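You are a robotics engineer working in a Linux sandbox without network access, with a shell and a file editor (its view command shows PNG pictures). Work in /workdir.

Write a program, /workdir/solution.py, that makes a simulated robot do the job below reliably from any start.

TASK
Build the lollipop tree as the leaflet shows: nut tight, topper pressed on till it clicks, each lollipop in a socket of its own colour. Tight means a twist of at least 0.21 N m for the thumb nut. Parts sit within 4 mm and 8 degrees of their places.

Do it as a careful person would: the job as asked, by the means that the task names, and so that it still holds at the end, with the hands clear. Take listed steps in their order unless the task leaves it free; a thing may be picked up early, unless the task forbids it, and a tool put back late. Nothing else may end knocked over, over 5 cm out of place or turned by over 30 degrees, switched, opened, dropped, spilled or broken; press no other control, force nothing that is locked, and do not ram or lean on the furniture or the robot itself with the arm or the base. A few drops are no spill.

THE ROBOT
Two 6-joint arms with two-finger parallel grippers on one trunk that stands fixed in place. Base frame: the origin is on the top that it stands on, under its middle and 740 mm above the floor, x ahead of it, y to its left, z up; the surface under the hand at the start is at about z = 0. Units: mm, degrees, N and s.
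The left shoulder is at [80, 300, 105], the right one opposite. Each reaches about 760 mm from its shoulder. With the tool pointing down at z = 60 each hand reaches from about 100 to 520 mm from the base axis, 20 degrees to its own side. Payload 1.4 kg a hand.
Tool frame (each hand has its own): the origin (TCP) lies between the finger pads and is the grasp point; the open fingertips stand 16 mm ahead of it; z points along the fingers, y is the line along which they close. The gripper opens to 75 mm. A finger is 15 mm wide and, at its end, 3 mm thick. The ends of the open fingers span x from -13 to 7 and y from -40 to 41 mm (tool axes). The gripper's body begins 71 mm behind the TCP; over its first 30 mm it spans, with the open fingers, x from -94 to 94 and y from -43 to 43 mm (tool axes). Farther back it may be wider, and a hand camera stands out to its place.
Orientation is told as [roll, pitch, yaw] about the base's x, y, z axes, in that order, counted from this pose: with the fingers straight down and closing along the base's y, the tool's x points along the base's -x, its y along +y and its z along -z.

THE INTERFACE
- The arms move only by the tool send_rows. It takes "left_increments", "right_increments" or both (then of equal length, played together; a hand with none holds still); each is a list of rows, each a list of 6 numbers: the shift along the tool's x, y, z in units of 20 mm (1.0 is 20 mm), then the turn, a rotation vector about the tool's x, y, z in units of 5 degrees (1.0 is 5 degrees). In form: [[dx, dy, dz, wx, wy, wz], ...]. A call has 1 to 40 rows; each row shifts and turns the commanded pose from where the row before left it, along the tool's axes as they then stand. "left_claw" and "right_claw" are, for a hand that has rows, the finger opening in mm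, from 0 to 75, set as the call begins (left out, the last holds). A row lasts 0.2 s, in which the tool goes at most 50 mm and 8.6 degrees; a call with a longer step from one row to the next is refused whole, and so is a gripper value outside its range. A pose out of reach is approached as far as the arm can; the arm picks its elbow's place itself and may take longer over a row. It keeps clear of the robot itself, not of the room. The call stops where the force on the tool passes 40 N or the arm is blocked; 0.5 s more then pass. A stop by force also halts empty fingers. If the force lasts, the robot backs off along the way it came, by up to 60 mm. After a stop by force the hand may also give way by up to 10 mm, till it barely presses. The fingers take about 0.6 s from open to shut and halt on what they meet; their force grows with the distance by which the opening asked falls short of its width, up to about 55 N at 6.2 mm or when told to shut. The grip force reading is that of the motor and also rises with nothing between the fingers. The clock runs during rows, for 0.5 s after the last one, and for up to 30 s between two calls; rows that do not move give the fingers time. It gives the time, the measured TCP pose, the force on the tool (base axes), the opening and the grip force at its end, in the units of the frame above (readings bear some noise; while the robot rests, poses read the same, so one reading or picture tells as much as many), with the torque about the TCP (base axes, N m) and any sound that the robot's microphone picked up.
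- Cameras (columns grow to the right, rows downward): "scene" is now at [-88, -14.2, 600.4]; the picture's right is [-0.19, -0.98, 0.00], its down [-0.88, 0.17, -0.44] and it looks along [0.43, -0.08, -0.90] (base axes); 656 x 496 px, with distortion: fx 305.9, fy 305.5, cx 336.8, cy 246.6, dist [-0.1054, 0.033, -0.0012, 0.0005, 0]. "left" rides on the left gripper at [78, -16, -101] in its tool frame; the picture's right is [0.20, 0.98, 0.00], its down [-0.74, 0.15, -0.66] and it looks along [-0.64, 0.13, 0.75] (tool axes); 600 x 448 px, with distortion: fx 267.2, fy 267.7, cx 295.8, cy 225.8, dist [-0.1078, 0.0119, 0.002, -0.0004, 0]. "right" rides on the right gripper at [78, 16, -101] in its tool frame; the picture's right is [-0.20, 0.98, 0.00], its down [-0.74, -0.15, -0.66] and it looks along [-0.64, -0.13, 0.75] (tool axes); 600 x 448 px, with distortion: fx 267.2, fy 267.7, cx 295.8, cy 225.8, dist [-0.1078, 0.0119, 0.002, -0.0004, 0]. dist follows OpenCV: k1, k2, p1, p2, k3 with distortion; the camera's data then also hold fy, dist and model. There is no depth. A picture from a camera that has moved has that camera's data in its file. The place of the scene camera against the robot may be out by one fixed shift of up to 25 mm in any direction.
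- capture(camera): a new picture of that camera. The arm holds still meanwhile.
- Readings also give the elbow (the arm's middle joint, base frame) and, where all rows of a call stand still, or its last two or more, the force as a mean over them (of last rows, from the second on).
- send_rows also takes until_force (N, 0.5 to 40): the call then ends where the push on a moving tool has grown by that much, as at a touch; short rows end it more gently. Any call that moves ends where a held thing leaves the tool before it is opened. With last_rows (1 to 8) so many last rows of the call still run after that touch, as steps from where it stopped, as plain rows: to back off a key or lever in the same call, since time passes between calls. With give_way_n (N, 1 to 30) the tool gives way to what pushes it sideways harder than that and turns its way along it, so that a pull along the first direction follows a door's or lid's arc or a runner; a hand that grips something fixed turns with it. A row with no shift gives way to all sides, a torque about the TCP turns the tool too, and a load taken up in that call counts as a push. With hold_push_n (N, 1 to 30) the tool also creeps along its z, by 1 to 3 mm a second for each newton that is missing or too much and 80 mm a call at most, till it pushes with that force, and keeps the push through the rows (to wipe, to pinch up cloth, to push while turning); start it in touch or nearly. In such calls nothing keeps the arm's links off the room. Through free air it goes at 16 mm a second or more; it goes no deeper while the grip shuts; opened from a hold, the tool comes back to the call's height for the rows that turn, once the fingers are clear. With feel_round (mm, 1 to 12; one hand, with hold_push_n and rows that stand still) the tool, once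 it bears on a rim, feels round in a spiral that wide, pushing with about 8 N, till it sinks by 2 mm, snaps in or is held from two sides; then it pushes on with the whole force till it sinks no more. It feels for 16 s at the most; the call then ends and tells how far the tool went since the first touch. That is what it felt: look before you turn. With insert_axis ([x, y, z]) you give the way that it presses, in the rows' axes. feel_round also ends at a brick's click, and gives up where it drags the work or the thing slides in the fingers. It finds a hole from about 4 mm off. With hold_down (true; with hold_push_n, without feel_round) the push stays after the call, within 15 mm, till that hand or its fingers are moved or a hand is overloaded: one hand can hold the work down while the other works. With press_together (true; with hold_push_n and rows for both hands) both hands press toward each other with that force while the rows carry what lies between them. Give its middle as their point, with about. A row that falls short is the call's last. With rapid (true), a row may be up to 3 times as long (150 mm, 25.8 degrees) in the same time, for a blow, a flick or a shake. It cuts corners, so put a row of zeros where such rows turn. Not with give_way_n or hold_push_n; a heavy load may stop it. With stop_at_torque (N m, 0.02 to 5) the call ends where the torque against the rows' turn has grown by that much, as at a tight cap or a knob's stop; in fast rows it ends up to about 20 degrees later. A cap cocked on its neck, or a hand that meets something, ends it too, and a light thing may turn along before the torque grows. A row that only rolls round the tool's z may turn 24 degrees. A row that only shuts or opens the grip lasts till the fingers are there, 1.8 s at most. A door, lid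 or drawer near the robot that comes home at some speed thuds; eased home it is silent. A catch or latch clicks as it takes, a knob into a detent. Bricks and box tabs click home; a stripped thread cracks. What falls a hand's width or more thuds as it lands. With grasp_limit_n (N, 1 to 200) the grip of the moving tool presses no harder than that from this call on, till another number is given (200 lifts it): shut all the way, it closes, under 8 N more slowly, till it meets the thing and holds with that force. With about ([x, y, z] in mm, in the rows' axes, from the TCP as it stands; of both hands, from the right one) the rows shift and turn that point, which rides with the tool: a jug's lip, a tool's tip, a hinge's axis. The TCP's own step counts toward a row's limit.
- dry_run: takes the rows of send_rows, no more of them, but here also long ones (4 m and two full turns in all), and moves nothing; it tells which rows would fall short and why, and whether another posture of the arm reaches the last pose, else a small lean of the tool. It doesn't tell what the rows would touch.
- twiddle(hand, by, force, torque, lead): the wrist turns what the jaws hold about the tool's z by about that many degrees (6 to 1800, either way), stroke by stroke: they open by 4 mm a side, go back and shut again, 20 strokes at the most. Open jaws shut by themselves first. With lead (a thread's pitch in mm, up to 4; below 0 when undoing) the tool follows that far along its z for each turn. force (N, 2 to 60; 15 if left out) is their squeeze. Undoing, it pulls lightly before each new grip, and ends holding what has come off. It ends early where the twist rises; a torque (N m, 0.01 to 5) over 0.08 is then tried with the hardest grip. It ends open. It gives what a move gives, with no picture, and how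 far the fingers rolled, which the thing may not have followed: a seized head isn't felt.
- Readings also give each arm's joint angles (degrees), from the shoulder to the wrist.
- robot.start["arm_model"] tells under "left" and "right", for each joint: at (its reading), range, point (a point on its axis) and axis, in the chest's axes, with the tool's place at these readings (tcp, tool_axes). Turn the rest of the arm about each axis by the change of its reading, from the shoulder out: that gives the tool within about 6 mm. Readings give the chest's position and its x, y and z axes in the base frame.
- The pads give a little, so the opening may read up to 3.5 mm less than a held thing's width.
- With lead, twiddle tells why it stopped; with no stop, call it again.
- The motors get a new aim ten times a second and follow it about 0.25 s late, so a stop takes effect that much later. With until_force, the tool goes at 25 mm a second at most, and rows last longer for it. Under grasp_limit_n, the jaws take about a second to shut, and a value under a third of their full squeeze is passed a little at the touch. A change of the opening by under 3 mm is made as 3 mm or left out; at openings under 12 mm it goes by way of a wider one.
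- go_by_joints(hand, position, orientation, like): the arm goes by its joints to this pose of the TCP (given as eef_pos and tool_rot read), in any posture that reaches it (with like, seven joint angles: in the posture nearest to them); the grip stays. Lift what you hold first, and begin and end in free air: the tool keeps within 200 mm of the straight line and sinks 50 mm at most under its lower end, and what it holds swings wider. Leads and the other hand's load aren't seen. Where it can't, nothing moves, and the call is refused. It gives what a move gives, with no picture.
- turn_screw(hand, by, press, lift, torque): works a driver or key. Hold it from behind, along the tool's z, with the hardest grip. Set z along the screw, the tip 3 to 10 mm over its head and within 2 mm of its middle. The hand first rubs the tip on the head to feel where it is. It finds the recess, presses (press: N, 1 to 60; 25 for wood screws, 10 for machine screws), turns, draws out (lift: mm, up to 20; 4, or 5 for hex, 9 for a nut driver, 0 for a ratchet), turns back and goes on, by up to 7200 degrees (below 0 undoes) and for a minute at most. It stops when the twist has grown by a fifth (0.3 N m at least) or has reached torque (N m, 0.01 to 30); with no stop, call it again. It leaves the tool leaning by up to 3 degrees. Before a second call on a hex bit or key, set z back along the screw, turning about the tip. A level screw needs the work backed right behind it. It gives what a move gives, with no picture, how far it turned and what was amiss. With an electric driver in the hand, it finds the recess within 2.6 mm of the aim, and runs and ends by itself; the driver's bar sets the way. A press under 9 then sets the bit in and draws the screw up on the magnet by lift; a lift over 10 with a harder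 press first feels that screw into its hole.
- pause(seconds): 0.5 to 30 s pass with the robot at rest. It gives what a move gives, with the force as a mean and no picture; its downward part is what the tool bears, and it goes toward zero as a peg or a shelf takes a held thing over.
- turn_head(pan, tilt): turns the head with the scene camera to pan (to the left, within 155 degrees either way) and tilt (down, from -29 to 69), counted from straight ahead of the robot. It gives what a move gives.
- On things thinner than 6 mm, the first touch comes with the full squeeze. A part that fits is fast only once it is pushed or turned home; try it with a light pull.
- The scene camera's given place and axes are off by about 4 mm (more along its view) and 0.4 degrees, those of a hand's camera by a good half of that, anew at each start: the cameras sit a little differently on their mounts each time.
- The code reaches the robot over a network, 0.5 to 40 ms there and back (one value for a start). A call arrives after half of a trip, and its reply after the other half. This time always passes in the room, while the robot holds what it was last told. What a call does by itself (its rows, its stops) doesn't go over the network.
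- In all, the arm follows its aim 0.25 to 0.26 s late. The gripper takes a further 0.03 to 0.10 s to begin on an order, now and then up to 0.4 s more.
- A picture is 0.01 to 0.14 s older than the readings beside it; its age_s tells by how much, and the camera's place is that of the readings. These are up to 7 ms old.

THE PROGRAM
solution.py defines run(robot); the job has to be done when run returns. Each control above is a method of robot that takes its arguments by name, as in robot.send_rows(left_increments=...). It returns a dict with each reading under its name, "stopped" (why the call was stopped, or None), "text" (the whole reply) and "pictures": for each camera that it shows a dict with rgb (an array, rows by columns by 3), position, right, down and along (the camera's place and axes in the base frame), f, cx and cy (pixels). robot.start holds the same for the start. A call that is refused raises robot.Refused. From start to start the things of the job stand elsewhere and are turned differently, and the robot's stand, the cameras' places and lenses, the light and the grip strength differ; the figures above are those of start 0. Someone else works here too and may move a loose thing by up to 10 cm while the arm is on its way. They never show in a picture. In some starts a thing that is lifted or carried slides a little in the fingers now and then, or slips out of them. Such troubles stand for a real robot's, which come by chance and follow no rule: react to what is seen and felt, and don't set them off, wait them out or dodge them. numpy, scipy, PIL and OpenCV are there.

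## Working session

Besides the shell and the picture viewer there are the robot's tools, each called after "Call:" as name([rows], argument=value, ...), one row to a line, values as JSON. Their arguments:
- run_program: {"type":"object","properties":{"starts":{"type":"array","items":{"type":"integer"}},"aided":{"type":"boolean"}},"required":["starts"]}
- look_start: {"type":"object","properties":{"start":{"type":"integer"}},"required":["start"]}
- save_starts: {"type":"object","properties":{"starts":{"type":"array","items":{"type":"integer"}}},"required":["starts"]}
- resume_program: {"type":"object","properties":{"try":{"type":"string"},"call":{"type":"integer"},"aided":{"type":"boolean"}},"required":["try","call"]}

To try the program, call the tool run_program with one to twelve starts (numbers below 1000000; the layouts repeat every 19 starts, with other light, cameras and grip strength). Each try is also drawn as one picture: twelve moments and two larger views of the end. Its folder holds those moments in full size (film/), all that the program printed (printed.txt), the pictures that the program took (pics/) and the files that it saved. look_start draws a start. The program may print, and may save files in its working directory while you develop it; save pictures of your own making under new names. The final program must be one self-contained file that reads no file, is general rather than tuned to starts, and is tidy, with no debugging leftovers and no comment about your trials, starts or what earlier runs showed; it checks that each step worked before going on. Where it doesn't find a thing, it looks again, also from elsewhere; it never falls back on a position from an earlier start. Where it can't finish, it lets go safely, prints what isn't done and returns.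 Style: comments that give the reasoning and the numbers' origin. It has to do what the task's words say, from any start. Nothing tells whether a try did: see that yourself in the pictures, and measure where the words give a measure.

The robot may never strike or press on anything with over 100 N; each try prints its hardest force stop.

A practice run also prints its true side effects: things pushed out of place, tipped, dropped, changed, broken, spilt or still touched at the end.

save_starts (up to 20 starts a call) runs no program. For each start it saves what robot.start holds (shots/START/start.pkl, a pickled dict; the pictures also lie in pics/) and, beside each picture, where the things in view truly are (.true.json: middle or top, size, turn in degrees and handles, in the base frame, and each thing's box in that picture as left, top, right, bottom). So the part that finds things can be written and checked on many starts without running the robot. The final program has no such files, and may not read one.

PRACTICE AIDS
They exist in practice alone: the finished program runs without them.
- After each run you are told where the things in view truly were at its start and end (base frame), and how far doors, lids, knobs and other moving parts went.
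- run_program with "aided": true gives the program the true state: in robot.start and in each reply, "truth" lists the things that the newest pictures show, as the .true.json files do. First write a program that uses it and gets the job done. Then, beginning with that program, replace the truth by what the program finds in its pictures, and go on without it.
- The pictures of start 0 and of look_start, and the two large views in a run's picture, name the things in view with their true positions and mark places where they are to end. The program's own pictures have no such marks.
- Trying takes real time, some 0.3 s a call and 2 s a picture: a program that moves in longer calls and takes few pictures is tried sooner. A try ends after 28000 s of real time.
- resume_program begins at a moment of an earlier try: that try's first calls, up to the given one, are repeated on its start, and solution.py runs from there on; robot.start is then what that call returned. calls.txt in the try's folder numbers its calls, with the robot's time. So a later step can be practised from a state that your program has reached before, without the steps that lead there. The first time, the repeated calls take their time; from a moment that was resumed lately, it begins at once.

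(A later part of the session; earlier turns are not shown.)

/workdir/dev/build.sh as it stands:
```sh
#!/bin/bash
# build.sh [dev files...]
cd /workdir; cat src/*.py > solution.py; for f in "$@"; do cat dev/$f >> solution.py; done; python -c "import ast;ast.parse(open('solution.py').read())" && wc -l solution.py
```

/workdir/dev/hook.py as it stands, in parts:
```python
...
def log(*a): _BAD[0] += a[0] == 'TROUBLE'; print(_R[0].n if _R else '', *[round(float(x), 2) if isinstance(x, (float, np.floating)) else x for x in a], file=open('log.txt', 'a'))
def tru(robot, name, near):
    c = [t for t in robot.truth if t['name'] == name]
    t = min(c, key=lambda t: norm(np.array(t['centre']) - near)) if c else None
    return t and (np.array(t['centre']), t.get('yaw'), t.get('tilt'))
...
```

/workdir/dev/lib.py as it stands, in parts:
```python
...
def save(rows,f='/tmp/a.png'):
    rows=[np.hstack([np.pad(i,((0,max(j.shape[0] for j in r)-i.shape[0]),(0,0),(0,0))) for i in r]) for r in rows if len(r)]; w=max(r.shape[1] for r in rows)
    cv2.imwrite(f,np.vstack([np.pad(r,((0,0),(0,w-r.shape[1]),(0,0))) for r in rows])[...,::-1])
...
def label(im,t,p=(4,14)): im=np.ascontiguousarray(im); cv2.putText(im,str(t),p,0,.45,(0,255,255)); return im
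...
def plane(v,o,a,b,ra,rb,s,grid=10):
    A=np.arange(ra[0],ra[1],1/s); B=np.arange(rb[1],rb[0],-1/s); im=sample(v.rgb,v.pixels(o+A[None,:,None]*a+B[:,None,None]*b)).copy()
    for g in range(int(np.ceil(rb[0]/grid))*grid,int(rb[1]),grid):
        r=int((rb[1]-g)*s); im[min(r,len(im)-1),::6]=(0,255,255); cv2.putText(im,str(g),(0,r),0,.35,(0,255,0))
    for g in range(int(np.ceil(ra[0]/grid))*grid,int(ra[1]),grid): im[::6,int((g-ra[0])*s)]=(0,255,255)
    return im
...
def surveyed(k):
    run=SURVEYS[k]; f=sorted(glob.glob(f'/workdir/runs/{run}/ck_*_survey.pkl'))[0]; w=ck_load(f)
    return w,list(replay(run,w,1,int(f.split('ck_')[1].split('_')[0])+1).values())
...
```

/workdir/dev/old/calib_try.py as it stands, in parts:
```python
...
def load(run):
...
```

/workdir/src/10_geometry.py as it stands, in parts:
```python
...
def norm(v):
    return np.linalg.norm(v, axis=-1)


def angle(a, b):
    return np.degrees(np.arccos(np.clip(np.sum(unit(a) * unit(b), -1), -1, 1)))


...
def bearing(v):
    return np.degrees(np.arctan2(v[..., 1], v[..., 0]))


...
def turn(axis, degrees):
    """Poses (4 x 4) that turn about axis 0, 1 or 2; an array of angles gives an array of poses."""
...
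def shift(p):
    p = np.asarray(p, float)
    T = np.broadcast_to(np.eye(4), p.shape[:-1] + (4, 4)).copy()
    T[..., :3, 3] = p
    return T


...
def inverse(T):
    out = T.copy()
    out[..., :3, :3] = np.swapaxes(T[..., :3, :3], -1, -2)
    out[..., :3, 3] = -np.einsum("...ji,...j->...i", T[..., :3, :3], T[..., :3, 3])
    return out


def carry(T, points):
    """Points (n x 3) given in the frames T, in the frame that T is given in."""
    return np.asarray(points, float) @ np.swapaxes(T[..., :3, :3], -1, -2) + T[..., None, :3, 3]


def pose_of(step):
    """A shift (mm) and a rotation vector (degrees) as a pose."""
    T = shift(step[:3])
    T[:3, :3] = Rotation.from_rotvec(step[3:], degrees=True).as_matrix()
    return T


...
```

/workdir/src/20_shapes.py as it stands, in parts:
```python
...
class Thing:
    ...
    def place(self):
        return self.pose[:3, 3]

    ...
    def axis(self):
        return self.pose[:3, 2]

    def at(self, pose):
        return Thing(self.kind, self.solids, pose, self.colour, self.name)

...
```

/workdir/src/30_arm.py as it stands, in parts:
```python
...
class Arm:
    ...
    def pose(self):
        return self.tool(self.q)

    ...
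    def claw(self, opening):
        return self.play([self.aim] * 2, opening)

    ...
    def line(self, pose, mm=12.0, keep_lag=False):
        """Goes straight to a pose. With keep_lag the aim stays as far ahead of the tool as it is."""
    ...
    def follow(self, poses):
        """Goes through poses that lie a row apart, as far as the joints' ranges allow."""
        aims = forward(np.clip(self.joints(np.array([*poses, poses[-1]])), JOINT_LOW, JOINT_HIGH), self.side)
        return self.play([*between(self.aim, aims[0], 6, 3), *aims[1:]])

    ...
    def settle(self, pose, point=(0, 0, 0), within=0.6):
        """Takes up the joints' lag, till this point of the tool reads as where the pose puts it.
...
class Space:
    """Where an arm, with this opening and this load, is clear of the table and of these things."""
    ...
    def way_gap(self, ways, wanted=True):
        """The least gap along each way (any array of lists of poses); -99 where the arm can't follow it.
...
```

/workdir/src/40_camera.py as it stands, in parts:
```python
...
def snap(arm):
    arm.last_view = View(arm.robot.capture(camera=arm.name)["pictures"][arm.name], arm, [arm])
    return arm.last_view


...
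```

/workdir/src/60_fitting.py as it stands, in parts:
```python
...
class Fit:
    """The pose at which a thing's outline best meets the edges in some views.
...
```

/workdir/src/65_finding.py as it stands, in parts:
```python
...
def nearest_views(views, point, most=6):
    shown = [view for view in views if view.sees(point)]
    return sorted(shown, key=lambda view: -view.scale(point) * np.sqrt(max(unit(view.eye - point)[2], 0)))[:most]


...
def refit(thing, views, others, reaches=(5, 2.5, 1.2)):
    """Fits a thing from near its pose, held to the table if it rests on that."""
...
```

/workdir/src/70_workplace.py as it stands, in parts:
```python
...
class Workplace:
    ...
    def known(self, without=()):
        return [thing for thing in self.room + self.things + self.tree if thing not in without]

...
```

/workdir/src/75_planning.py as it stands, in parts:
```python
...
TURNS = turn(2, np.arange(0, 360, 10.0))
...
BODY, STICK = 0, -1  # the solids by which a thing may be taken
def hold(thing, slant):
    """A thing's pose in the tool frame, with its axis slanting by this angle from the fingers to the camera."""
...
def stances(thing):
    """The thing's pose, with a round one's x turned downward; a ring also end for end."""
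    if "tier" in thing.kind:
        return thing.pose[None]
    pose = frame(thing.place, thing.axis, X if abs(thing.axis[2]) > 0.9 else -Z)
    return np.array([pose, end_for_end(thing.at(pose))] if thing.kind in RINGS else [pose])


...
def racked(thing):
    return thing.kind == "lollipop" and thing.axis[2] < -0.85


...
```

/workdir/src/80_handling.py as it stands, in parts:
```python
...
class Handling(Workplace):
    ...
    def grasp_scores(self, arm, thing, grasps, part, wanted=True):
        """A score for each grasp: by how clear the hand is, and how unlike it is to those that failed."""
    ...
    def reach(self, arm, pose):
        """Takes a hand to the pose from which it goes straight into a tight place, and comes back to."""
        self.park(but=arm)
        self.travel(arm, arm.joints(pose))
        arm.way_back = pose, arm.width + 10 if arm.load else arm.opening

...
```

```bash
cd /workdir; ls runs | tr '\n' ' '; wc -l dev/e*.py; cat dev/e9.py; echo ------; cat dev/e8.py
```

```text
002_start0 003_start0 003_start19 004_start3 005_start3 006_start0 006_start1 006_start10 006_start11 006_start2 006_start3 006_start4 006_start5 006_start6 006_start7 006_start8 006_start9 007_start0 007_start1 008_start1 009_start1 010_start0 011_start1 012_start1 013_start1 014_start1 015_start1 016_start1 017_start1 018_start1 019_start1 020_start1 021_start1 022_start0 022_start2 023_start0 023_start12 023_start13 023_start14 023_start15 023_start16 023_start17 023_start18 024_start0 025_start0 026_start0 027_start0 028_start0 029_start0 030_start1 030_start10 030_start2 030_start3 030_start4 030_start5 030_start6 030_start7 030_start8 030_start9 031_start11 031_start12 031_start13 031_start14 031_start15 031_start16 031_start17 031_start18 031_start3 031_start6 031_start7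 031_start9     8 dev/e1.py
   23 dev/e2.py
   25 dev/e3.py
   22 dev/e4.py
   33 dev/e5.py
   21 dev/e6.py
   10 dev/e7.py
   30 dev/e8.py
   33 dev/e9.py
   48 dev/exp_survey.py
  253 total
def experiment(robot, w):
    t = [t for t in w.things if t.kind == 'lollipop' and t.place[2] > 70][0]
    other, arm = w.arms; r = min((x for x in w.things if x.kind == 'rack'), key=lambda x: norm(x.place - t.place))
    w.room += ck_load('/workdir/runs/022_start0/ck_579_lollipop.pkl').tree
    held = np.array([shift((-7, 0, -8)) @ turn(1, s) for s in (-75, -65, -55, 55, 65, 75)])
    grasps = (upright(t) @ TURNS @ inverse(held)[:, None]).reshape(-1, 4, 4)
    q = arm.joints(grasps); give = norm((forward(q + arm.lead(q, Z, t.place), -1) - forward(q, -1))[:, :3, 3])
    sc = w.grasp_scores(arm, t, grasps) - np.nan_to_num(give, nan=99); k = sc.argmax()
    g = grasps[k]; log('score', sc.max(), (sc > -40).sum(), g[:3, 2], g[:3, 0], give[k]); pull = 75 / give[k]
    arm.claw(45); w.reach(arm, shift(30 * Z) @ g); v = snap(arm); f = refit(t, [v], w.known([t])); log(belief(t, f), f.pose[:3, 3] - t.place); g = shift(f.pose[:3, 3] - t.place) @ g; t.pose = f.pose
    arm.line(shift(7 * Z) @ g); arm.settle(g)
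    n, tip, near, OPEN = 40000, np.array([0, 0, 15.5]), t.place * [1, 1, 0] + 25 * Z, 50
    points = carry(r.pose, w.rng.uniform(-1, 1, (n, 3)) * (r.solids[0].half - 12) * [1, 1, 0] + RACK_TOP * Z)
    ahead = unit(w.rng.normal(size=(n, 3)) * [0.5, 0.5, 0] - Z)
    poses = frame(points, ahead, Z * w.rng.choice([-1, 1], (n, 1))) @ shift(-tip); q = other.joints(poses)
    tips = carry(inverse(r.pose) @ poses, [tip + Y * OPEN / 2, tip - Y * OPEN / 2]); inside = (np.abs(tips[..., :2]) < r.solids[0].half[:2] - 8).all((1, 2))
    lead = other.lead(q, -Z, points); give = norm((forward(q + lead, 1) - forward(q, 1))[:, :3, 3])
    good = np.flatnonzero((spare(q) > 3) & (spare(q + lead * 20) > 0) & inside)[:2500]
    space = Space(other, w.known() + [arm.as_seen(), arm.as_seen().at(shift(40 * Z))], OPEN)
    gaps = space.way_gap(shift([12 * Z, 45 * Z]) @ poses[good, None])
    costs = np.where(gaps > 4, norm(points[good] - near) + give[good] * 12, np.inf); k = good[costs.argmin()]; pose = poses[k]
    log(len(good), np.isfinite(costs).sum(), points[k] - near, pose[:3, 2], give[k], lead[k])
    other.claw(OPEN); w.travel(other, other.joints(shift(45 * Z) @ pose)); other.line(shift(12 * Z) @ pose); other.settle(shift(4 * Z) @ pose, tip)
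    rest = shift(-2 * Z) @ other.aim; F = min(25, 80 / give[k])
    log(other.press(rest, -F * Z, tip), F, other.force, step_of(inverse(pose) @ other.pose)); snap(other)
    log(arm.claw(0), arm.opening); snap(arm); start = arm.read; c = carry(start, carry(inverse(arm.pose), [t.place]))[0]; mid = carry(inverse(start), [c])[0]; risen = 0
    for i in range(25):
        s = arm.press(shift((risen + 2) * Z) @ start, pull * Z, mid) or arm.play([arm.aim] * 8)
        risen = carry(arm.read, [mid])[0, 2] - c[2]; snap(arm)
        log(pull, s and s[:44], risen, arm.force, arm.opening, np.array(arm.reply['left_wrist_force']), np.array(arm.reply['left_eef_pos']), tru(robot, t.name, t.place))
        if s: other.note(arm.reply); other.aim = other.read; log(other.press(rest, -F * Z, tip))
        if risen > 26 or arm.opening < 20: break
    arm.line(arm.pose); snap(arm); other.press(rest, 0 * Z, tip); snap(other); other.line(shift(45 * Z) @ pose); snap(other)
------
def experiment(robot, w):
    import resource
    w = Job(robot); w.survey(); print('missing', [t.name for t in w.missing()], 'cpu', round(_tm.process_time()), 'rss', resource.getrusage(0).ru_maxrss // 1000)
    ck(w, 'survey')
    for t in w.things + w.tree:
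        if t.kind in ('rack', 'base') or (t.kind == 'lollipop' and not rests(t)): print(t.name, t.place, t.axis, round(bearing(t.pose[:3, 0])))
    st = [t for t in w.things if t.kind == 'lollipop' and t.place[2] > 70]
    if not st: return
    t = st[0]; arm = w.arms[int(t.place[1] < 0)]; r = min((x for x in w.things if x.kind == 'rack'), key=lambda x: norm(x.place - t.place))
    w.look_at(t.place * [1, 1, 0] + 25 * Z, 2, (130, 170), (35, 55), [arm])
    grasps = fitting_grasps(t, upright(t))[:2].reshape(-1, 4, 4)
    ways = (shift(t.place) @ turn(2, [-40, -20, 0, 20, 40]) @ shift(-t.place)) @ grasps[:, None]
    sc = w.grasp_scores(arm, t, grasps) + np.minimum(5, Space(arm, w.known([t]), 40).way_gap(ways))
    g = grasps[sc.argmax()]; print('score', sc.max())
    arm.claw(45); w.reach(arm, shift(30 * Z) @ g); v = snap(arm); f = refit(t, [v], w.known([t])); g = shift(f.pose[:3, 3] - t.place) @ g; t.pose = f.pose
    arm.line(shift(7 * Z) @ g); arm.settle(g); snap(arm); arm.claw(0); snap(arm)
    def rep(s):
        v = snap(arm); f = Fit(r, [v], (5, 5, 5, 5, 5, 8), (8, 4, 2), [t]); r.pose = f.pose
        log(s, arm.pose[2, 3] - g[2, 3], arm.force, 'rack', f.quality, f.count.sum(), 'z at stick', (r.place[2] - (t.place - r.place)[:2] @ r.axis[:2]), r.place, angle(r.axis, Z), bearing(r.pose[:3, 0]))
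    rep('shut')
    for h in (4, 8):
        arm.line(shift(h * Z) @ g, 2); rep('lift')
    robot.pause(seconds=10); rep('wait')
    for k in range(4):
        a = 40 * np.sin(np.linspace(0, 4 * np.pi, 72))
        arm.follow(shift(t.place + 10 * Z) @ turn(2, a) @ shift(-t.place) @ g); rep('twist')
    for k in range(2):
        ph = np.linspace(0, 360 * 4, 72); rad = 6 * np.minimum(1, np.minimum(ph, ph[-1] - ph) / 90); c = t.place * [1, 1, 0] + 15 * Z
        arm.follow(shift(c + 10 * Z) @ turn(2, ph) @ turn(0, rad) @ turn(2, -ph) @ shift(-c) @ g); rep('rock')
    arm.line(g, 2); rep('down'); arm.claw(45); rep('open'); arm.back_out()
```

View /workdir/start0/pics/000_scene.png

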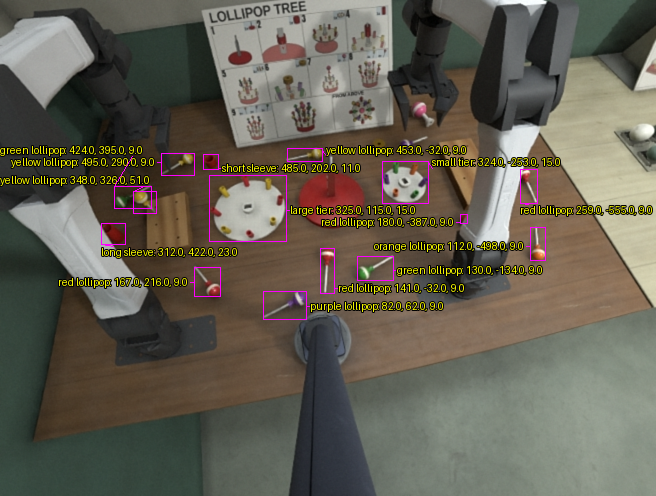

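```bash
cd /workdir; for r in 023 024 025 026 027 028 029; do echo == $r; cut -c1-230 runs/${r}_start0/log.txt | head -24; done; ls runs/023_start0 runs/029_start0 runs/029_start0/pics | head -80
```

```text
== 023
60 ck_60_survey.pkl clock 110 real 316
76 shut 1.51 [-0.8  0.2  2.1] rack 0.94 36 z at stick 0.88 [311.5 298.5   0.7] 0.22 7.78
78 lift 2.14 [-0.3  1.  -0.7] rack 0.92 37 z at stick 1.15 [312.9 298.    1.2] 0.49 10.98
80 lift 3.76 [-1.4 -0.2 -3.6] rack 0.92 38 z at stick 1.95 [318.8 295.9   0.9] 2.67 20.83
82 wait 3.76 [-1.4 -0.2 -3.6] rack 0.92 37 z at stick 1.72 [327.1 297.5   0.8] 2.87 26.4
85 twist 5.49 [ 0.1 -0.5 -2.2] rack 0.82 38 z at stick 3.03 [327.9 301.4   2. ] 2.58 26.35
88 twist 6.31 [ 3.3  3.6 -6.8] rack 0.86 37 z at stick 1.29 [326.5 301.2   0.6] 2.03 25.69
91 twist 6.25 [-0.6 -1.9  0.5] rack 0.95 38 z at stick 0.58 [328.6 300.7   0. ] 2.22 25.79
94 twist 6.43 [-0.5  0.3 -5.7] rack 0.89 37 z at stick -0.71 [326.8 299.1  -1.1] 4.16 23.47
97 rock 6.19 [-0.1  0.6 -1.8] rack 0.82 39 z at stick 0.52 [329.5 300.6  -0.1] 3.27 23.8
100 rock 6.67 [ 2.5 -0.4 -1.6] rack 0.82 39 z at stick 0.64 [333.4 302.2   0. ] 2.35 24.44
102 down 3.32 [-0.7 -1.4  1.4] rack 0.85 39 z at stick -2.71 [339.4 304.1  -2.4] 4.65 22.48
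104 open 4.39 [ 0.2 -0.2  0.7] rack 0.9 39 z at stick -2.86 [338.8 304.9  -2.9] 3.81 23.61
== 024
63 seen yellow lollipop 0.83 [-0.6 -4.2  1.6]
69 shut 25.2 54.6 [-1.7  1.5 -0.2 -0.3 -0.4  0.3] [ 3.2 -1.9 -0.5]
69 hold down 600 72
69  at [  7.3 -65.7  24.9] [-0.1  0.9 -0.5] [ 0.   8.6  5.3 14.8 11.9 -4.8]
77  pressed [-1.6 -0.7  0.2] [ 4.4 -3.4 -4.9  0.6  1.3  4.4]
78  draw 4 -0.03 [-0.9 -0.4 -1.6] [-1.6 -0.7  0.2] [ 0.8 -2.1 -1.1  0.7  0.4  0.5] [344.8 255.8  33.2]
80  draw 6 1.36 [-0.8 -0.2 -2.9] [-1.6 -0.7  0.2] [-0.4 -2.1 -1.9  0.9  0.3  0.9] [344.8 255.8  33.2]
82  draw 6 4.56 [-2.4  0.6 -3.3] [-1.6 -0.7  0.2] [-3.4 -2.1 -3.2  1.1  0.2  1.5] [344.8 255.8  33.2]
84  draw 8 6.25 [-0.7 -0.5 -4.8] [-1.6 -0.7  0.2] [-4.6 -1.8 -4.5  1.1  0.4  1.9] [344.8 255.8  33.2]
86  draw 8 9.76 [-1.4 -0.7 -7.2] [-1.6 -0.7  0.2] [-8.  -1.3 -5.6  1.  -0.1  2.7] [344.8 255.8  33.2]
88  draw 8 13.36 [-0.4 -1.2 -7.3] [-1.6 -0.7  0.2] [-11.1  -1.   -7.6   0.9  -0.2   3.2] [344.8 255.8  33.2]
90  draw 10 14.54 [-0.7 -0.6 -7.4] [-1.6 -0.7  0.2] [-11.6  -1.2  -8.9   0.9   0.2   3.2] [344.8 255.8  33.2]
92  draw 10 25.81 [-1.8 -1.2 -6.4] [-1.6 -0.7  0.2] [-23.9  -3.  -11.    1.6  -2.    3.2] [344.8 255.8  33.2]
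== 025
60 score 18.76 [ 0.6 -0.6 -0.6]
65 1500 391 [  5.9 -13.    0.3] [ 0.2  0.8 -0.6] 11.48 [ 0.   0.5  0.3  1.   0.3 -0.2]
73 None 6.97 [-1.6 -1.3  7.5] [ 1.3 -2.9 -1.6  1.   0.5  0.3]
74 ck_74_held.pkl clock 133 real 35
75 None 25.2
78 3 None 0.72 [ 1.  -0.5 -2.6] 25.2 [-0.5 -0.9  7.1] [346.9 301.   41.1] (array([346., 329.,  51.]), 116.0, 2)
80 6 stopped in row 15 (left hand): the force on the tool passed its limit at 40 N (the readings are from after the stop); the commanded pose is now the measured one 7.56 [ 1.  -1.2 -1.5] 25.2 [1.3 1.4 0.2] [345.5 306.5  50.5] (ar
83 6 stopped in row 2 (left hand): the force on the tool passed its limit at 40 N (the readings are from after the stop); the commanded pose is now the measured one 10.47 [ 2.4 -1.2 -1.5] 25.2 [0.1 1.4 0.1] [345.3 306.5  50.6] (ar
86 8 stopped in row 19 (left hand): the held thing left the tool; the commanded pose is now the measured one 49.02 [-1.1  0.6 -0.5] 0.0 [ 0.7  1.3 -0.4] [353.3 303.1  49.5] (array([343., 358.,  56.]), 144.0, 4)
== 026
60 score 18.21 [ 0.8 -0.4 -0.4]
68 1500 186 [ 19.1 -16.6   0.3] [ 0.   0.8 -0.6] 10.78 [ 0.   0.5  0.3  0.9  0.5 -0.2]
76 None 7.42 [0.8 0.8 7.8] [-0.5 -3.7 -0.4  0.9 -0.3  0.3]
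77 ck_77_held.pkl clock 136 real 45
78 None 24.0
81 3 None 0.29 [ 1.1 -0.3 -2.7] 24.0 [0.  0.5 8.6] [358.5 295.   40. ] (array([346., 331.,  52.]), 108.0, 0)
83 7 None 2.38 [ 0.5 -1.  -8.1] 24.0 [-0.4  0.2  7.9] [357.3 296.7  42.5] (array([346., 334.,  55.]), 103.0, 0)
85 7 None 3.28 [  4.2  -0.6 -11.8] 24.0 [-0.6 -0.2 10.6] [354.  297.1  43.9] (array([344., 336.,  56.]), 98.0, 2)
87 7 None 4.19 [ 1.4 -0.7 -7.3] 23.7 [-2.3 -2.2 10.9] [352.3 297.8  44.7] (array([344., 338.,  58.]), 95.0, 2)
89 7 None 5.47 [  1.7   0.4 -11.5] 23.1 [-1.9  1.   9.7] [347.5 298.7  46.2] (array([343., 340.,  60.]), 86.0, 2)
91 7 None 7.76 [ 0.3  0.7 -8.2] 23.1 [-1.9  1.1  9.5] [347.1 298.3  44.9] (array([344., 339.,  61.]), 78.0, 4)
93 7 None 11.93 [  2.8  -0.8 -10.2] 23.4 [-2.8 -1.   7.9] [344.4 300.   46.1] (array([342., 340.,  64.]), 71.0, 5)
95 7 stopped in row 12 (right hand): the force on 14.53 [ 1.1  0.1 -1.8] 22.2 [1.2 1.2 0. ] [355.1 289.9  23.9] (array([333., 338.,  66.]), 45.0, 3)
96 None
98 7 None 45.01 [ 0.1 -2.  -3.4] 22.5 [-1.6 -1.4  4.8] [356.3 287.   16.9] (array([358., 341.,  93.]), 40.0, 25)
== 027
60 score 18.21 [ 0.8 -0.4 -0.4]
65 1500 0 [-28.9  -6.8   0.2] [ 0.2  0.7 -0.7] 10.72 [ 0.   0.5  0.3  0.9  0.1 -0. ]
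== 028
60 score 18.21 [ 0.8 -0.4 -0.4]
68 1500 24 [ -4.1 -29.4   0.3] [-0.1  0.9 -0.5] 10.32 [ 0.   0.5  0.3  0.9  0.3 -0. ]
76 None 8.24 [1.8 1.8 7.4] [ 5.7  1.3 -0.9  0.   1.   0.2]
77 ck_77_held.pkl clock 136 real 53
78 None 24.6
81 3 None 0.9 [0.2 0.2 0. ] 24.6 [-0.3  1.2  5.7] [342.9 286.1  43. ] (array([351., 333.,  52.]), 115.0, 4)
84 6 None 17.12 [-0.2 -1.4 -2.2] 23.4 [0.6 0.8 8.1] [340.1 273.9  30. ] (array([352., 338.,  69.]), 76.0, 9)
87 6 None 37.64 [-1.3  0.5  0.3] 23.7 [0.3 0.4 6.9] [340.8 273.7  30. ] (array([356., 341.,  89.]), 74.0, 15)
== 029
60 score -0.43 6 [ 0.5  0.7 -0.4] [-0.3 -0.4 -0.9] 12.43
63 0.91 [-1.4 -4.7 -1.8]
68 2500 3 [-68.9 -26.1   0.2] [ 0.6 -0.5 -0.6] 3.43 [ 0.   0.1  0.1 -0.1 -1.   0. ]
76 stopped in row 6 (left hand): the force on the tool passed its limit at 43 N (the readings are from after the stop); the commanded pose is now the measured one 23.32 [-0.2 -0.2  2. ] [12.6 -0.9 -8.2 -0.4  2.7 -0.4]
78 None 24.6
82 6.04 None 36.5 [-1.6  0.  -3. ] 24.6 [0.6 0.5 3.6] [268.5 312.7  52.9] (array([366., 340.,  89.]), 127.0, 16)
runs/023_start0:
calls.txt
ck_60_survey.pkl
film
film.png
log.pkl
log.txt
pics
printed.txt
solution.py

runs/029_start0:
calls.txt
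film
film.png
log.pkl
log.txt
pics
printed.txt
solution.py

runs/029_start0/pics:
081_right.json
081_right.png
098_left.json
098_left.png
100_right.json
100_right.png
103_right.json
103_right.png
106_right.json
106_right.png
108_left.json
108_left.png
110_left.json
110_left.png
```

```bash
cd /workdir; ls runs/028_start0/pics/*.png runs/026_start0/pics/*.png | tr '\n' ' '; cat > /tmp/t26.py <<'E'
exec(open('/workdir/dev/lib.py').read())
rows=[]
for r in ('028','029','026'):
    fs=sorted(glob.glob(f'/workdir/runs/{r}_start0/pics/*.png'))
    fs=fs[:1]+fs[1:][-3:] if r!='026' else [fs[0],fs[2],fs[6],fs[-3]]
    rows.append([label(cv2.resize(cv2.imread(f)[...,::-1],None,fx=.66,fy=.66),f[14:]) for f in fs])
save(rows)
E
python /tmp/t26.py
```

```text
runs/026_start0/pics/080_left.png runs/026_start0/pics/098_right.png runs/026_start0/pics/100_left.png runs/026_start0/pics/102_left.png runs/026_start0/pics/104_left.png runs/026_start0/pics/107_left.png runs/026_start0/pics/109_left.png runs/026_start0/pics/111_left.png runs/026_start0/pics/114_left.png runs/026_start0/pics/116_left.png runs/026_start0/pics/118_left.png runs/026_start0/pics/122_left.png runs/026_start0/pics/124_left.png runs/026_start0/pics/126_right.png runs/028_start0/pics/080_left.png runs/028_start0/pics/097_right.png runs/028_start0/pics/099_left.png runs/028_start0/pics/101_left.png runs/028_start0/pics/102_right.png runs/028_start0/pics/104_left.png runs/028_start0/pics/105_right.png runs/028_start0/pics/108_left.png runs/028_start0/pics/109_right.png runs/028_start0/pics/111_left.png runs/028_start0/pics/113_right.png 
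```

View /tmp/a.png

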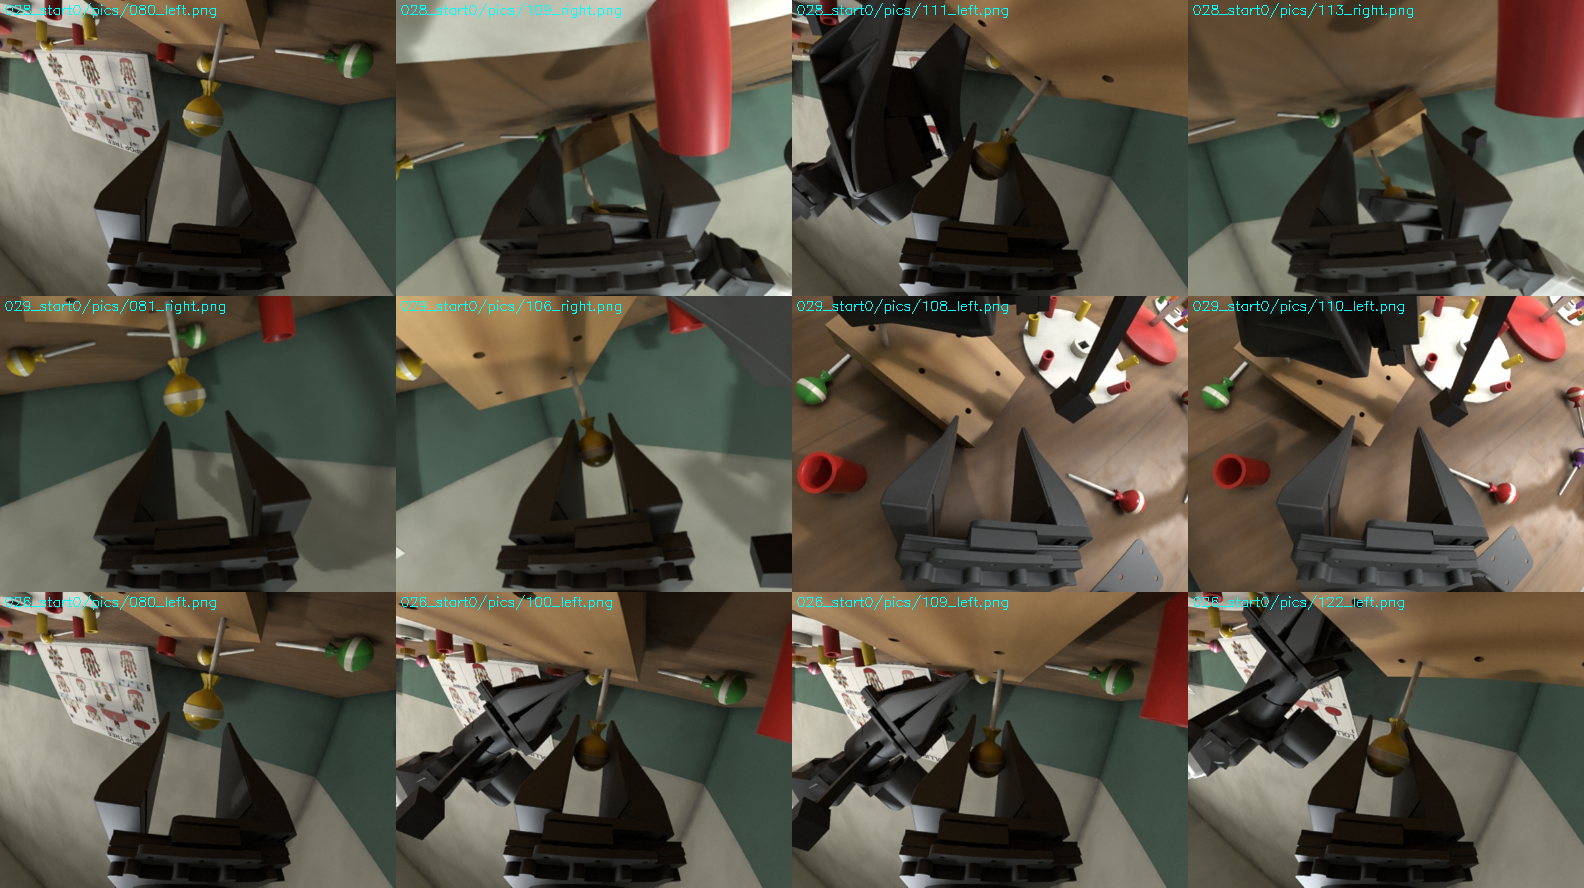

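```bash
cd /workdir; cat > /tmp/t27.py <<'E'
exec(open('/workdir/dev/lib.py').read())
L=pickle.load(open('/workdir/runs/023_start0/log.pkl','rb'))
for i,(n,kw,r) in enumerate(L):
    if i<58: continue
    t=[t for t in r.get('truth') or [] if t['name']=='yellow lollipop' and t['centre'][2]>40]
    if t: print(i,n,r.get('clock'),t[0]['centre'],t[0]['yaw'],t[0]['tilt'],t[0]['foot_top_z'])
    elif n!='capture': print(i,n,r.get('clock'),r.get('left_eef_pos'),r.get('left_wrist_force'),r.get('left_opening'))
E
python /tmp/t27.py; tail -5 runs/023_start0/calls.txt; sed -n 76,84p runs/023_start0/calls.txt | cut -c1-150; cat runs/023_start0/printed.txt; head -3 runs/026_start0/calls.txt | cut -c1-200; ls runs/026_start0; grep -n "80" runs/026_start0/calls.txt | cut -c1-100 | head
```

```text
58 send_rows 102.8 [348.0, 326.0, 51.0] 108.0 0 [6.0, 97.0]
59 capture None [348.0, 326.0, 51.0] 108.0 0 [6.0, 97.0]
60 send_rows 109.5 [348.0, 326.0, 51.0] 108.0 0 [6.0, 97.0]
61 send_rows 142.6 [348.0, 326.0, 51.0] 108.0 0 [6.0, 97.0]
62 capture None [348.0, 326.0, 51.0] 108.0 0 [6.0, 97.0]
63 send_rows 146.6 [348.0, 326.0, 51.0] 108.0 0 [6.0, 97.0]
64 capture None [348.0, 326.0, 51.0] 108.0 0 [6.0, 97.0]
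65 send_rows 147.8 [348.0, 326.0, 51.0] 108.0 0 [6.0, 97.0]
66 send_rows 151.6 [348.0, 326.0, 51.0] 108.0 0 [6.0, 97.0]
67 capture None [348.0, 326.0, 51.0] 108.0 0 [6.0, 97.0]
68 send_rows 152.7 [348.0, 326.0, 51.0] 108.0 0 [6.0, 97.0]
69 send_rows 154.0 [348.0, 326.0, 51.0] 108.0 0 [6.0, 97.0]
70 send_rows 154.9 [348.0, 326.0, 51.0] 108.0 0 [6.0, 97.0]
71 send_rows 155.9 [348.0, 326.0, 51.0] 108.0 0 [6.0, 97.0]
72 send_rows 156.8 [348.0, 326.0, 51.0] 108.0 0 [6.0, 97.0]
73 capture None [348.0, 326.0, 51.0] 108.0 0 [6.0, 97.0]
74 send_rows 157.9 [347.0, 327.0, 52.0] 110.0 1 [7.0, 97.0]
75 capture None [347.0, 327.0, 52.0] 110.0 1 [7.0, 97.0]
76 capture None [348.0, 327.0, 52.0] 110.0 1 [7.0, 98.0]
77 send_rows 159.1 [347.0, 328.0, 53.0] 114.0 1 [7.0, 98.0]
78 capture None [347.0, 328.0, 53.0] 114.0 1 [7.0, 98.0]
79 send_rows 160.4 [346.0, 329.0, 54.0] 126.0 1 [8.0, 99.0]
80 capture None [346.0, 329.0, 54.0] 126.0 1 [8.0, 99.0]
81 pause 171.0 [349.0, 331.0, 56.0] 131.0 3 [10.0, 102.0]
82 capture None [349.0, 331.0, 56.0] 131.0 3 [10.0, 102.0]
83 send_rows 179.6 [345.0, 332.0, 57.0] 153.0 5 [11.0, 103.0]
84 send_rows 186.7 [347.0, 333.0, 56.0] 131.0 5 [9.0, 102.0]
85 capture None [347.0, 333.0, 56.0] 131.0 5 [9.0, 102.0]
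86 send_rows 195.3 [345.0, 332.0, 56.0] 153.0 4 [10.0, 102.0]
87 send_rows 202.4 [346.0, 332.0, 55.0] 130.0 3 [9.0, 100.0]
88 capture None [346.0, 332.0, 55.0] 130.0 3 [9.0, 100.0]
89 send_rows 211.0 [344.0, 331.0, 56.0] 153.0 2 [10.0, 102.0]
90 send_rows 218.1 [346.0, 331.0, 54.0] 130.0 2 [9.0, 100.0]
91 capture None [346.0, 331.0, 54.0] 130.0 2 [9.0, 100.0]
92 send_rows 226.7 [345.0, 331.0, 57.0] 153.0 2 [11.0, 102.0]
93 send_rows 233.8 [345.0, 329.0, 54.0] 130.0 0 [9.0, 100.0]
94 capture None [345.0, 329.0, 54.0] 130.0 0 [9.0, 100.0]
95 send_rows 242.3 [353.0, 329.0, 59.0] 130.0 4 [12.0, 105.0]
96 send_rows 249.5 [345.0, 328.0, 55.0] 130.0 2 [9.0, 100.0]
97 capture None [345.0, 328.0, 55.0] 130.0 2 [9.0, 100.0]
98 send_rows 258.0 [352.0, 326.0, 56.0] 129.0 2 [10.0, 102.0]
99 send_rows 265.1 [347.0, 328.0, 55.0] 129.0 3 [9.0, 101.0]
100 capture None [347.0, 328.0, 55.0] 129.0 3 [9.0, 101.0]
101 send_rows 267.1 [353.0, 330.0, 53.0] 130.0 2 [7.0, 99.0]
102 capture None [353.0, 330.0, 53.0] 130.0 2 [7.0, 99.0]
103 send_rows 269.1 [352.0, 331.0, 51.0] 139.0 2 [5.0, 97.0]
104 capture None [352.0, 331.0, 51.0] 140.0 2 [5.0, 97.0]
105 send_rows 270.4 [352.0, 331.0, 51.0] 133.0 2 [5.0, 97.0]
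101 267.1 s send_rows
102 267.1 s capture
103 269.1 s send_rows
104 269.1 s capture
105 270.4 s send_rows
76 157.9 s capture
77 159.1 s send_rows
78 159.1 s capture
79 160.4 s send_rows
80 160.4 s capture
81 171.0 s pause
82 171.0 s capture
83 179.6 s send_rows
84 186.7 s send_rows
missing [] cpu 44 rss 209
192 mm rack [ 322.7 -412.9    0.4] [-0.  0.  1.] 1
144 mm rack [310.4 299.5   0.2] [-0.  0.  1.] 5
yellow lollipop [342.9 329.5  83.4] [-0. -0. -1.] -162
base [309.8 -72.4   0. ] [0. 0. 1.] 0
score 17.0
1 4.0 s send_rows
2 7.9 s send_rows
3 9.5 s turn_head
calls.txt
ck_77_held.pkl
film
film.png
log.pkl
log.txt
pics
printed.txt
solution.py
80:80 138.8 s send_rows
```

```bash
cd /workdir; cat > /tmp/t28.py <<'E'
exec(open('/workdir/dev/lib.py').read())
rows=[]
for k in (0,13,15):
    w,V=surveyed(k)
    for t in w.things:
        if racked(t):
            r=min((x for x in w.things if x.kind=='rack'),key=lambda x:norm(x.place-t.place))
            s=t.place+t.axis*(t.place[2]-25)/-t.axis[2]
            print(k,t.name,t.place,t.axis,r.name,carry(inverse(r.pose),[s])[0],bearing(r.pose[:3,0]))
            vs=nearest_views(V,s,3)
            rows.append([plane(v,r.place+25*Z,r.pose[:3,0],r.pose[:3,1],(-100,100),(-50,50),2.2,24) for v in vs])
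save(rows)
E
python /tmp/t28.py
```

```text
0 yellow lollipop [342.86 329.52  83.41] [-0.01 -0.02 -1.  ] 144 mm rack [34.79 25.59 24.74] 5.486108645680792
13 yellow lollipop [325.61 482.95  84.73] [-0.03  0.02 -1.  ] 144 mm rack [ -1.33 -24.05  25.47] 0.8124338811702405
15 yellow lollipop [293.91 480.98  84.23] [-0.05 -0.12 -0.99] 144 mm rack [-1.22 22.28 24.96] 23.413036054750094
```

View /tmp/a.png

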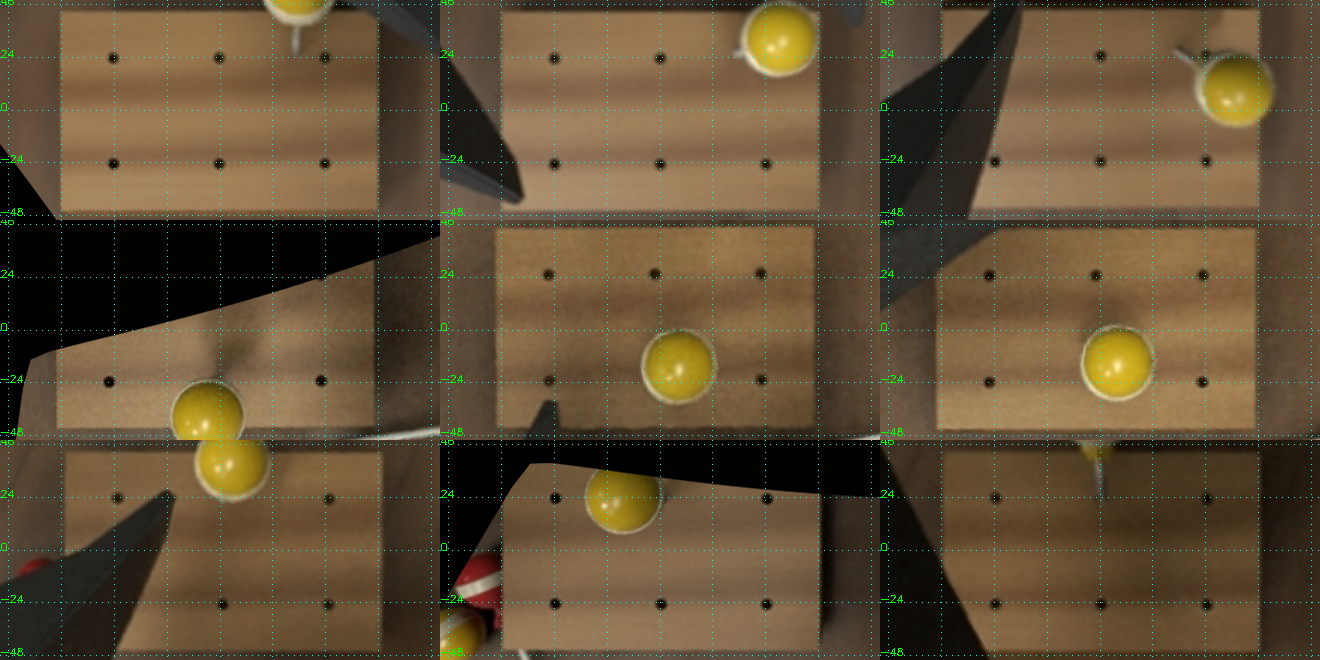

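```bash
cd /workdir; cat > dev/e10.py <<'E'
def experiment(robot, w):
    w.play = 12; w.searched = None; w.failed = []
    t = [t for t in w.things if racked(t)][0]
    arm = w.arms[0]; r = min((x for x in w.things if x.kind == 'rack'), key=lambda x: norm(x.place - t.place))
    for a in w.arms: a.width = 0; a.aim = a.read
    A = 60
    grasps = (stances(t)[0] @ TURNS @ inverse(np.array([hold(t, s) for s in (10, 20, 30)]))[:, None]).reshape(-1, 4, 4)
    ways = (shift(t.place) @ turn(2, [-A, -A / 2, 0, A / 2, A]) @ shift(-t.place)) @ grasps[:, None]
    sc = w.grasp_scores(arm, t, grasps, BODY) + np.minimum(8, Space(arm, w.known([t]), 40).way_gap(ways))
    g = grasps[sc.argmax()]; log('score', sc.max(), g[:3, 2])
    arm.claw(45); w.reach(arm, shift(30 * Z) @ g); v = snap(arm); f = refit(t, [v], w.known([t])); g = shift(f.pose[:3, 3] - t.place) @ g; t.pose = f.pose
    arm.line(shift(7 * Z) @ g); arm.settle(g); arm.claw(23)
    def rep(s, stop=None):
        v = snap(arm); f = Fit(r, [v], (5, 5, 5, 5, 5, 8), (8, 4, 2), [t]); r.pose = f.pose
        log(s, stop, arm.pose[2, 3] - g[2, 3], arm.force, arm.opening, arm.reply['left_grip_force'], 'rack', f.quality, 'z at stick', (r.place[2] - (t.place - r.place)[:2] @ r.axis[:2]), r.place, angle(r.axis, Z), bearing(r.pose[:3, 0]), tru(robot, t.name, t.place))
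    rep('shut')
    for h in (6, 12):
        rep('lift', arm.line(shift(h * Z) @ g, 2))
    for k in range(14):
        a = A * np.arcsin(0.95 * np.sin(np.linspace(0, 4 * np.pi, 79))) / np.arcsin(0.95)
        rep('twist', arm.follow(shift(t.place + (12 + 1.5 * k) * Z) @ turn(2, a) @ shift(-t.place) @ g))
    rep('up', arm.line(shift(40 * Z) @ g, 2))
E
echo 023_start0/ck_60_survey.pkl > dev/resume.txt; dev/build.sh hook.py e10.py
```

```text
2731 solution.py
```

Call:
resume_program(try="023_start0", call=60, aided=true)

```text
start 0: the program ran to its end; ended at 354 s after 55 calls; force stops 0; side effects: none; picture: runs/032_start0/film.png
truly, at the start (base frame, mm): short sleeve middle [485.0, 202.0, 11.0], turned -13.0 degrees; long sleeve middle [312.0, 422.0, 23.0], turned -7.0 degrees; large tier middle [325.0, 115.0, 15.0], turned -89.0 degrees; small tier middle [324.0, -253.0, 15.0], turned 13.0 degrees; red lollipop middle [141.0, -32.0, 9.0], turned 76.0 degrees; yellow lollipop middle [273.0, -493.0, 9.0], turned 78.0 degrees; red lollipop middle [259.0, -555.0, 9.0], turned 91.0 degrees; yellow lollipop middle [348.0, 326.0, 51.0], turned 108.0 degrees; red lollipop middle [180.0, -387.0, 9.0], turned 151.0 degrees; yellow lollipop middle [453.0, -32.0, 9.0], turned -5.0 degrees; red lollipop middle [167.0, 216.0, 9.0], turned -56.0 degrees; yellow lollipop middle [495.0, 290.0, 9.0], turned 19.0 degrees; green lollipop middle [130.0, -134.0, 9.0], turned -158.0 degrees; purple lollipop middle [82.0, 62.0, 9.0], turned 15.0 degrees; orange lollipop middle [112.0, -498.0, 9.0], turned -120.0 degrees; green lollipop middle [424.0, 395.0, 9.0], turned -146.0 degrees
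truly, at the end (base frame, mm): short sleeve middle [485.0, 202.0, 11.0], turned -13.0 degrees; long sleeve middle [396.0, 456.0, 23.0], turned -13.0 degrees; large tier middle [325.0, 115.0, 15.0], turned -89.0 degrees; small tier middle [324.0, -253.0, 15.0], turned 13.0 degrees; red lollipop middle [141.0, -32.0, 9.0], turned 76.0 degrees; yellow lollipop middle [273.0, -493.0, 9.0], turned 78.0 degrees; red lollipop middle [259.0, -555.0, 9.0], turned 91.0 degrees; yellow lollipop middle [345.0, 309.0, 51.0], turned 92.0 degrees; red lollipop middle [180.0, -387.0, 9.0], turned 151.0 degrees; yellow lollipop middle [453.0, -32.0, 9.0], turned -5.0 degrees; red lollipop middle [167.0, 216.0, 9.0], turned -56.0 degrees; yellow lollipop middle [495.0, 290.0, 9.0], turned 19.0 degrees; green lollipop middle [130.0, -134.0, 9.0], turned -158.0 degrees; purple lollipop middle [82.0, 62.0, 9.0], turned 15.0 degrees; orange lollipop middle [112.0, -498.0, 9.0], turned -120.0 degrees; green lollipop middle [430.0, 397.0, 8.0], turned -146.0 degrees
```

```bash
cd /workdir; cut -c1-250 runs/032_start0/log.txt
```

```text
60 score 18.0 [ 0.1  0.1 -1. ]
67 shut None 0.42 [ 1.6  2.4 10.1] 25.8 24.4 rack 0.51 z at stick 2.27 [302.6 307.5   3.2] 1.11 -8.81 (array([348., 327.,  52.]), 103.0, 1)
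69 lift None 3.38 [ 0.9 -0.5 -3. ] 25.8 23.7 rack 1.0 z at stick 3.28 [301.8 310.8   2.8] 0.88 -10.6 (array([347., 328.,  55.]), 102.0, 2)
71 lift None 9.15 [ 0.  -1.6 -7.1] 25.8 24.1 rack 0.99 z at stick 8.44 [303.9 318.8   6.3] 6.18 -10.89 (array([348., 330.,  60.]), 102.0, 6)
74 twist None 10.0 [ 1.7 -0.5  2. ] 25.8 24.5 rack 0.12 z at stick 9.63 [301.2 320.8   6.8] 9.28 -15.08 (array([354., 331.,  63.]), 72.0, 9)
77 twist None 10.82 [ 1.4 -1.  -3.5] 25.8 23.9 rack 0.07 z at stick 10.62 [299.7 323.7   8.2] 10.78 -16.46 (array([353., 331.,  64.]), 72.0, 10)
80 twist None 12.42 [-0.1 -0.2  0.2] 25.5 23.8 rack 1.0 z at stick 12.48 [297.9 327.6   8.8] 6.22 -24.52 (array([351., 326.,  64.]), 78.0, 6)
82 twist stopped in row 40 (left hand): the held thing left the tool; the commanded pose is now the measured one 15.76 [ 1.4 -0.8  0.7] 22.8 0.0 rack 0.32 z at stick 3.83 [294.3 333.    2. ] 2.17 -15.94 (array([342., 310.,  51.]), 86.0, 5)
86 twist None 17.57 [ 1.2 -0.3  0.4] 22.8 0.1 rack 0.3 z at stick -2.31 [294.3 333.2  -0.7] 2.06 -15.74 (array([342., 310.,  51.]), 92.0, 6)
89 twist None 19.97 [ 1.  -0.5  1.2] 22.8 0.2 rack 0.3 z at stick -2.61 [294.2 333.6  -0.8] 2.3 -15.65 (array([342., 310.,  51.]), 92.0, 6)
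92 twist None 20.75 [0.9 0.8 0.5] 22.8 0.1 rack 0.32 z at stick -3.8 [294.1 333.7  -1.3] 3.07 -15.64 (array([342., 310.,  51.]), 91.0, 6)
95 twist None 22.78 [ 1.1 -0.8  0.5] 22.8 0.0 rack 0.3 z at stick -5.27 [294.  333.3  -1.9] 4.03 -15.64 (array([342., 310.,  51.]), 92.0, 6)
98 twist None 24.14 [0.4 0.8 1. ] 22.8 0.1 rack 0.32 z at stick -4.55 [294.  333.3  -1.5] 3.72 -15.57 (array([345., 309.,  51.]), 92.0, 4)
101 twist None 26.74 [-0.6  0.4 -0.3] 22.8 0.0 rack 0.32 z at stick -3.67 [294.2 333.3  -1.3] 2.93 -15.71 (array([345., 309.,  51.]), 92.0, 4)
104 twist None 28.23 [-0.5 -0.3 -0.2] 22.8 0.1 rack 0.32 z at stick -2.65 [294.3 332.7  -1. ] 2.06 -15.74 (array([345., 309.,  51.]), 92.0, 4)
107 twist None 30.23 [ 1.  -0.5  1.5] 22.8 0.0 rack 0.32 z at stick -2.64 [294.2 333.2  -0.8] 2.29 -15.52 (array([345., 309.,  51.]), 92.0, 4)
110 twist None 30.81 [-0.4 -0.1 -0.2] 22.8 0.0 rack 0.32 z at stick -0.63 [294.3 333.3  -0. ] 0.87 -15.68 (array([345., 309.,  51.]), 92.0, 4)
113 twist None 33.67 [ 1.  -0.3  0.9] 22.8 0.0 rack 0.32 z at stick -0.4 [294.3 333.4   0.1] 0.7 -15.7 (array([345., 309.,  51.]), 92.0, 4)
115 up None 40.1 [-0.3 -0.2 -0.1] 22.8 0.0 rack 0.32 z at stick 1.18 [294.4 331.8   0.9] 0.4 -15.96 (array([345., 309.,  51.]), 92.0, 4)
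```

```bash
cd /workdir; cat > dev/e11.py <<'E'
def experiment(robot, w):
    w.play = 12; w.searched = None; w.failed = []
    t = [t for t in w.things if racked(t)][0]
    arm = w.arms[0]; r = min((x for x in w.things if x.kind == 'rack'), key=lambda x: norm(x.place - t.place))
    for a in w.arms: a.width = 0; a.aim = a.read
    A = 14; row, across = r.pose[:3, 0].copy(), r.pose[:3, 1].copy()
    def rocked(c, a, g): return shift(c) @ np.array([pose_of(np.r_[0, 0, 0, across * x]) for x in a]) @ shift(-c * 0 - c0) @ g
    c0 = t.place * [1, 1, 0] + 15 * Z
    grasps = (stances(t)[0] @ turn(2, np.arange(0, 360, 5)) @ inverse(np.array([hold(t, s) for s in (25, 35, 45)]))[:, None]).reshape(-1, 4, 4)
    grasps = grasps[np.abs(grasps[:, :3, 1] @ row) > 0.96]
    ways = np.array([rocked(c0, [-A, 0, A], g) for g in grasps])
    sc = w.grasp_scores(arm, t, grasps, BODY) + np.minimum(8, Space(arm, w.known([t]), 40).way_gap(ways))
    g = grasps[sc.argmax()]; log('score', sc.max(), g[:3, 2], g[:3, 1], row)
    arm.claw(45); w.reach(arm, shift(30 * Z) @ g); v = snap(arm); f = refit(t, [v], w.known([t])); g = shift(f.pose[:3, 3] - t.place) @ g; t.pose = f.pose
    r.pose = refit(r, [v], [t]).pose; c0 = t.place * [1, 1, 0] + 15 * Z
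    arm.line(shift(7 * Z) @ g); arm.settle(g); arm.claw(0)
    held = inverse(arm.pose) @ t.pose
    def rep(s, stop=None):
        v = snap(arm); f = Fit(r, [v], (5, 5, 3, 3, 3, 8), (8, 4, 2), [t]); r.pose = f.pose
        now = t.at(arm.pose @ held); f2 = Fit(now, [v], (1, 1, 1, 6, 6, 1), (5, 2.5, 1.2), [r]); now = now.at(f2.pose)
        loc = inverse(r.pose) @ now.pose; top = loc[:3, 3] + loc[:3, 2] * (loc[2, 3] - 25) / -loc[2, 2]
        log(s, stop and stop[:50], (arm.pose - g)[:3, 3], arm.force, arm.opening, 'rack', f.quality, r.place, angle(r.axis, Z), bearing(r.pose[:3, 0]), 'stick', f2.quality, top[:2], loc[:3, 2] * 57, tru(robot, t.name, t.place))
    rep('shut')
    c = c0 - 5 * Z; a = 0
    for k in range(8):
        b = A * (1 if k % 2 == 0 else -1); d = c0 - 5 * Z + row * min(16, 3 * (k + 1))
        n = 10; poses = np.array([rocked(c + (d - c) * s, [a + (b - a) * s], g)[0] for s in np.linspace(0, 1, n + 1)[1:]])
        rep(f'rock {b}', arm.follow(poses)); c, a = d, b
    rep('mid', arm.line(rocked(c + 5 * Z, [0], g)[0], 3))
    rep('up', arm.line(rocked(c + 15 * Z, [0], g)[0], 3))
    rep('up', arm.line(rocked(c + 35 * Z, [0], g)[0], 3))
E
dev/build.sh hook.py e11.py
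```

```text
2740 solution.py
```

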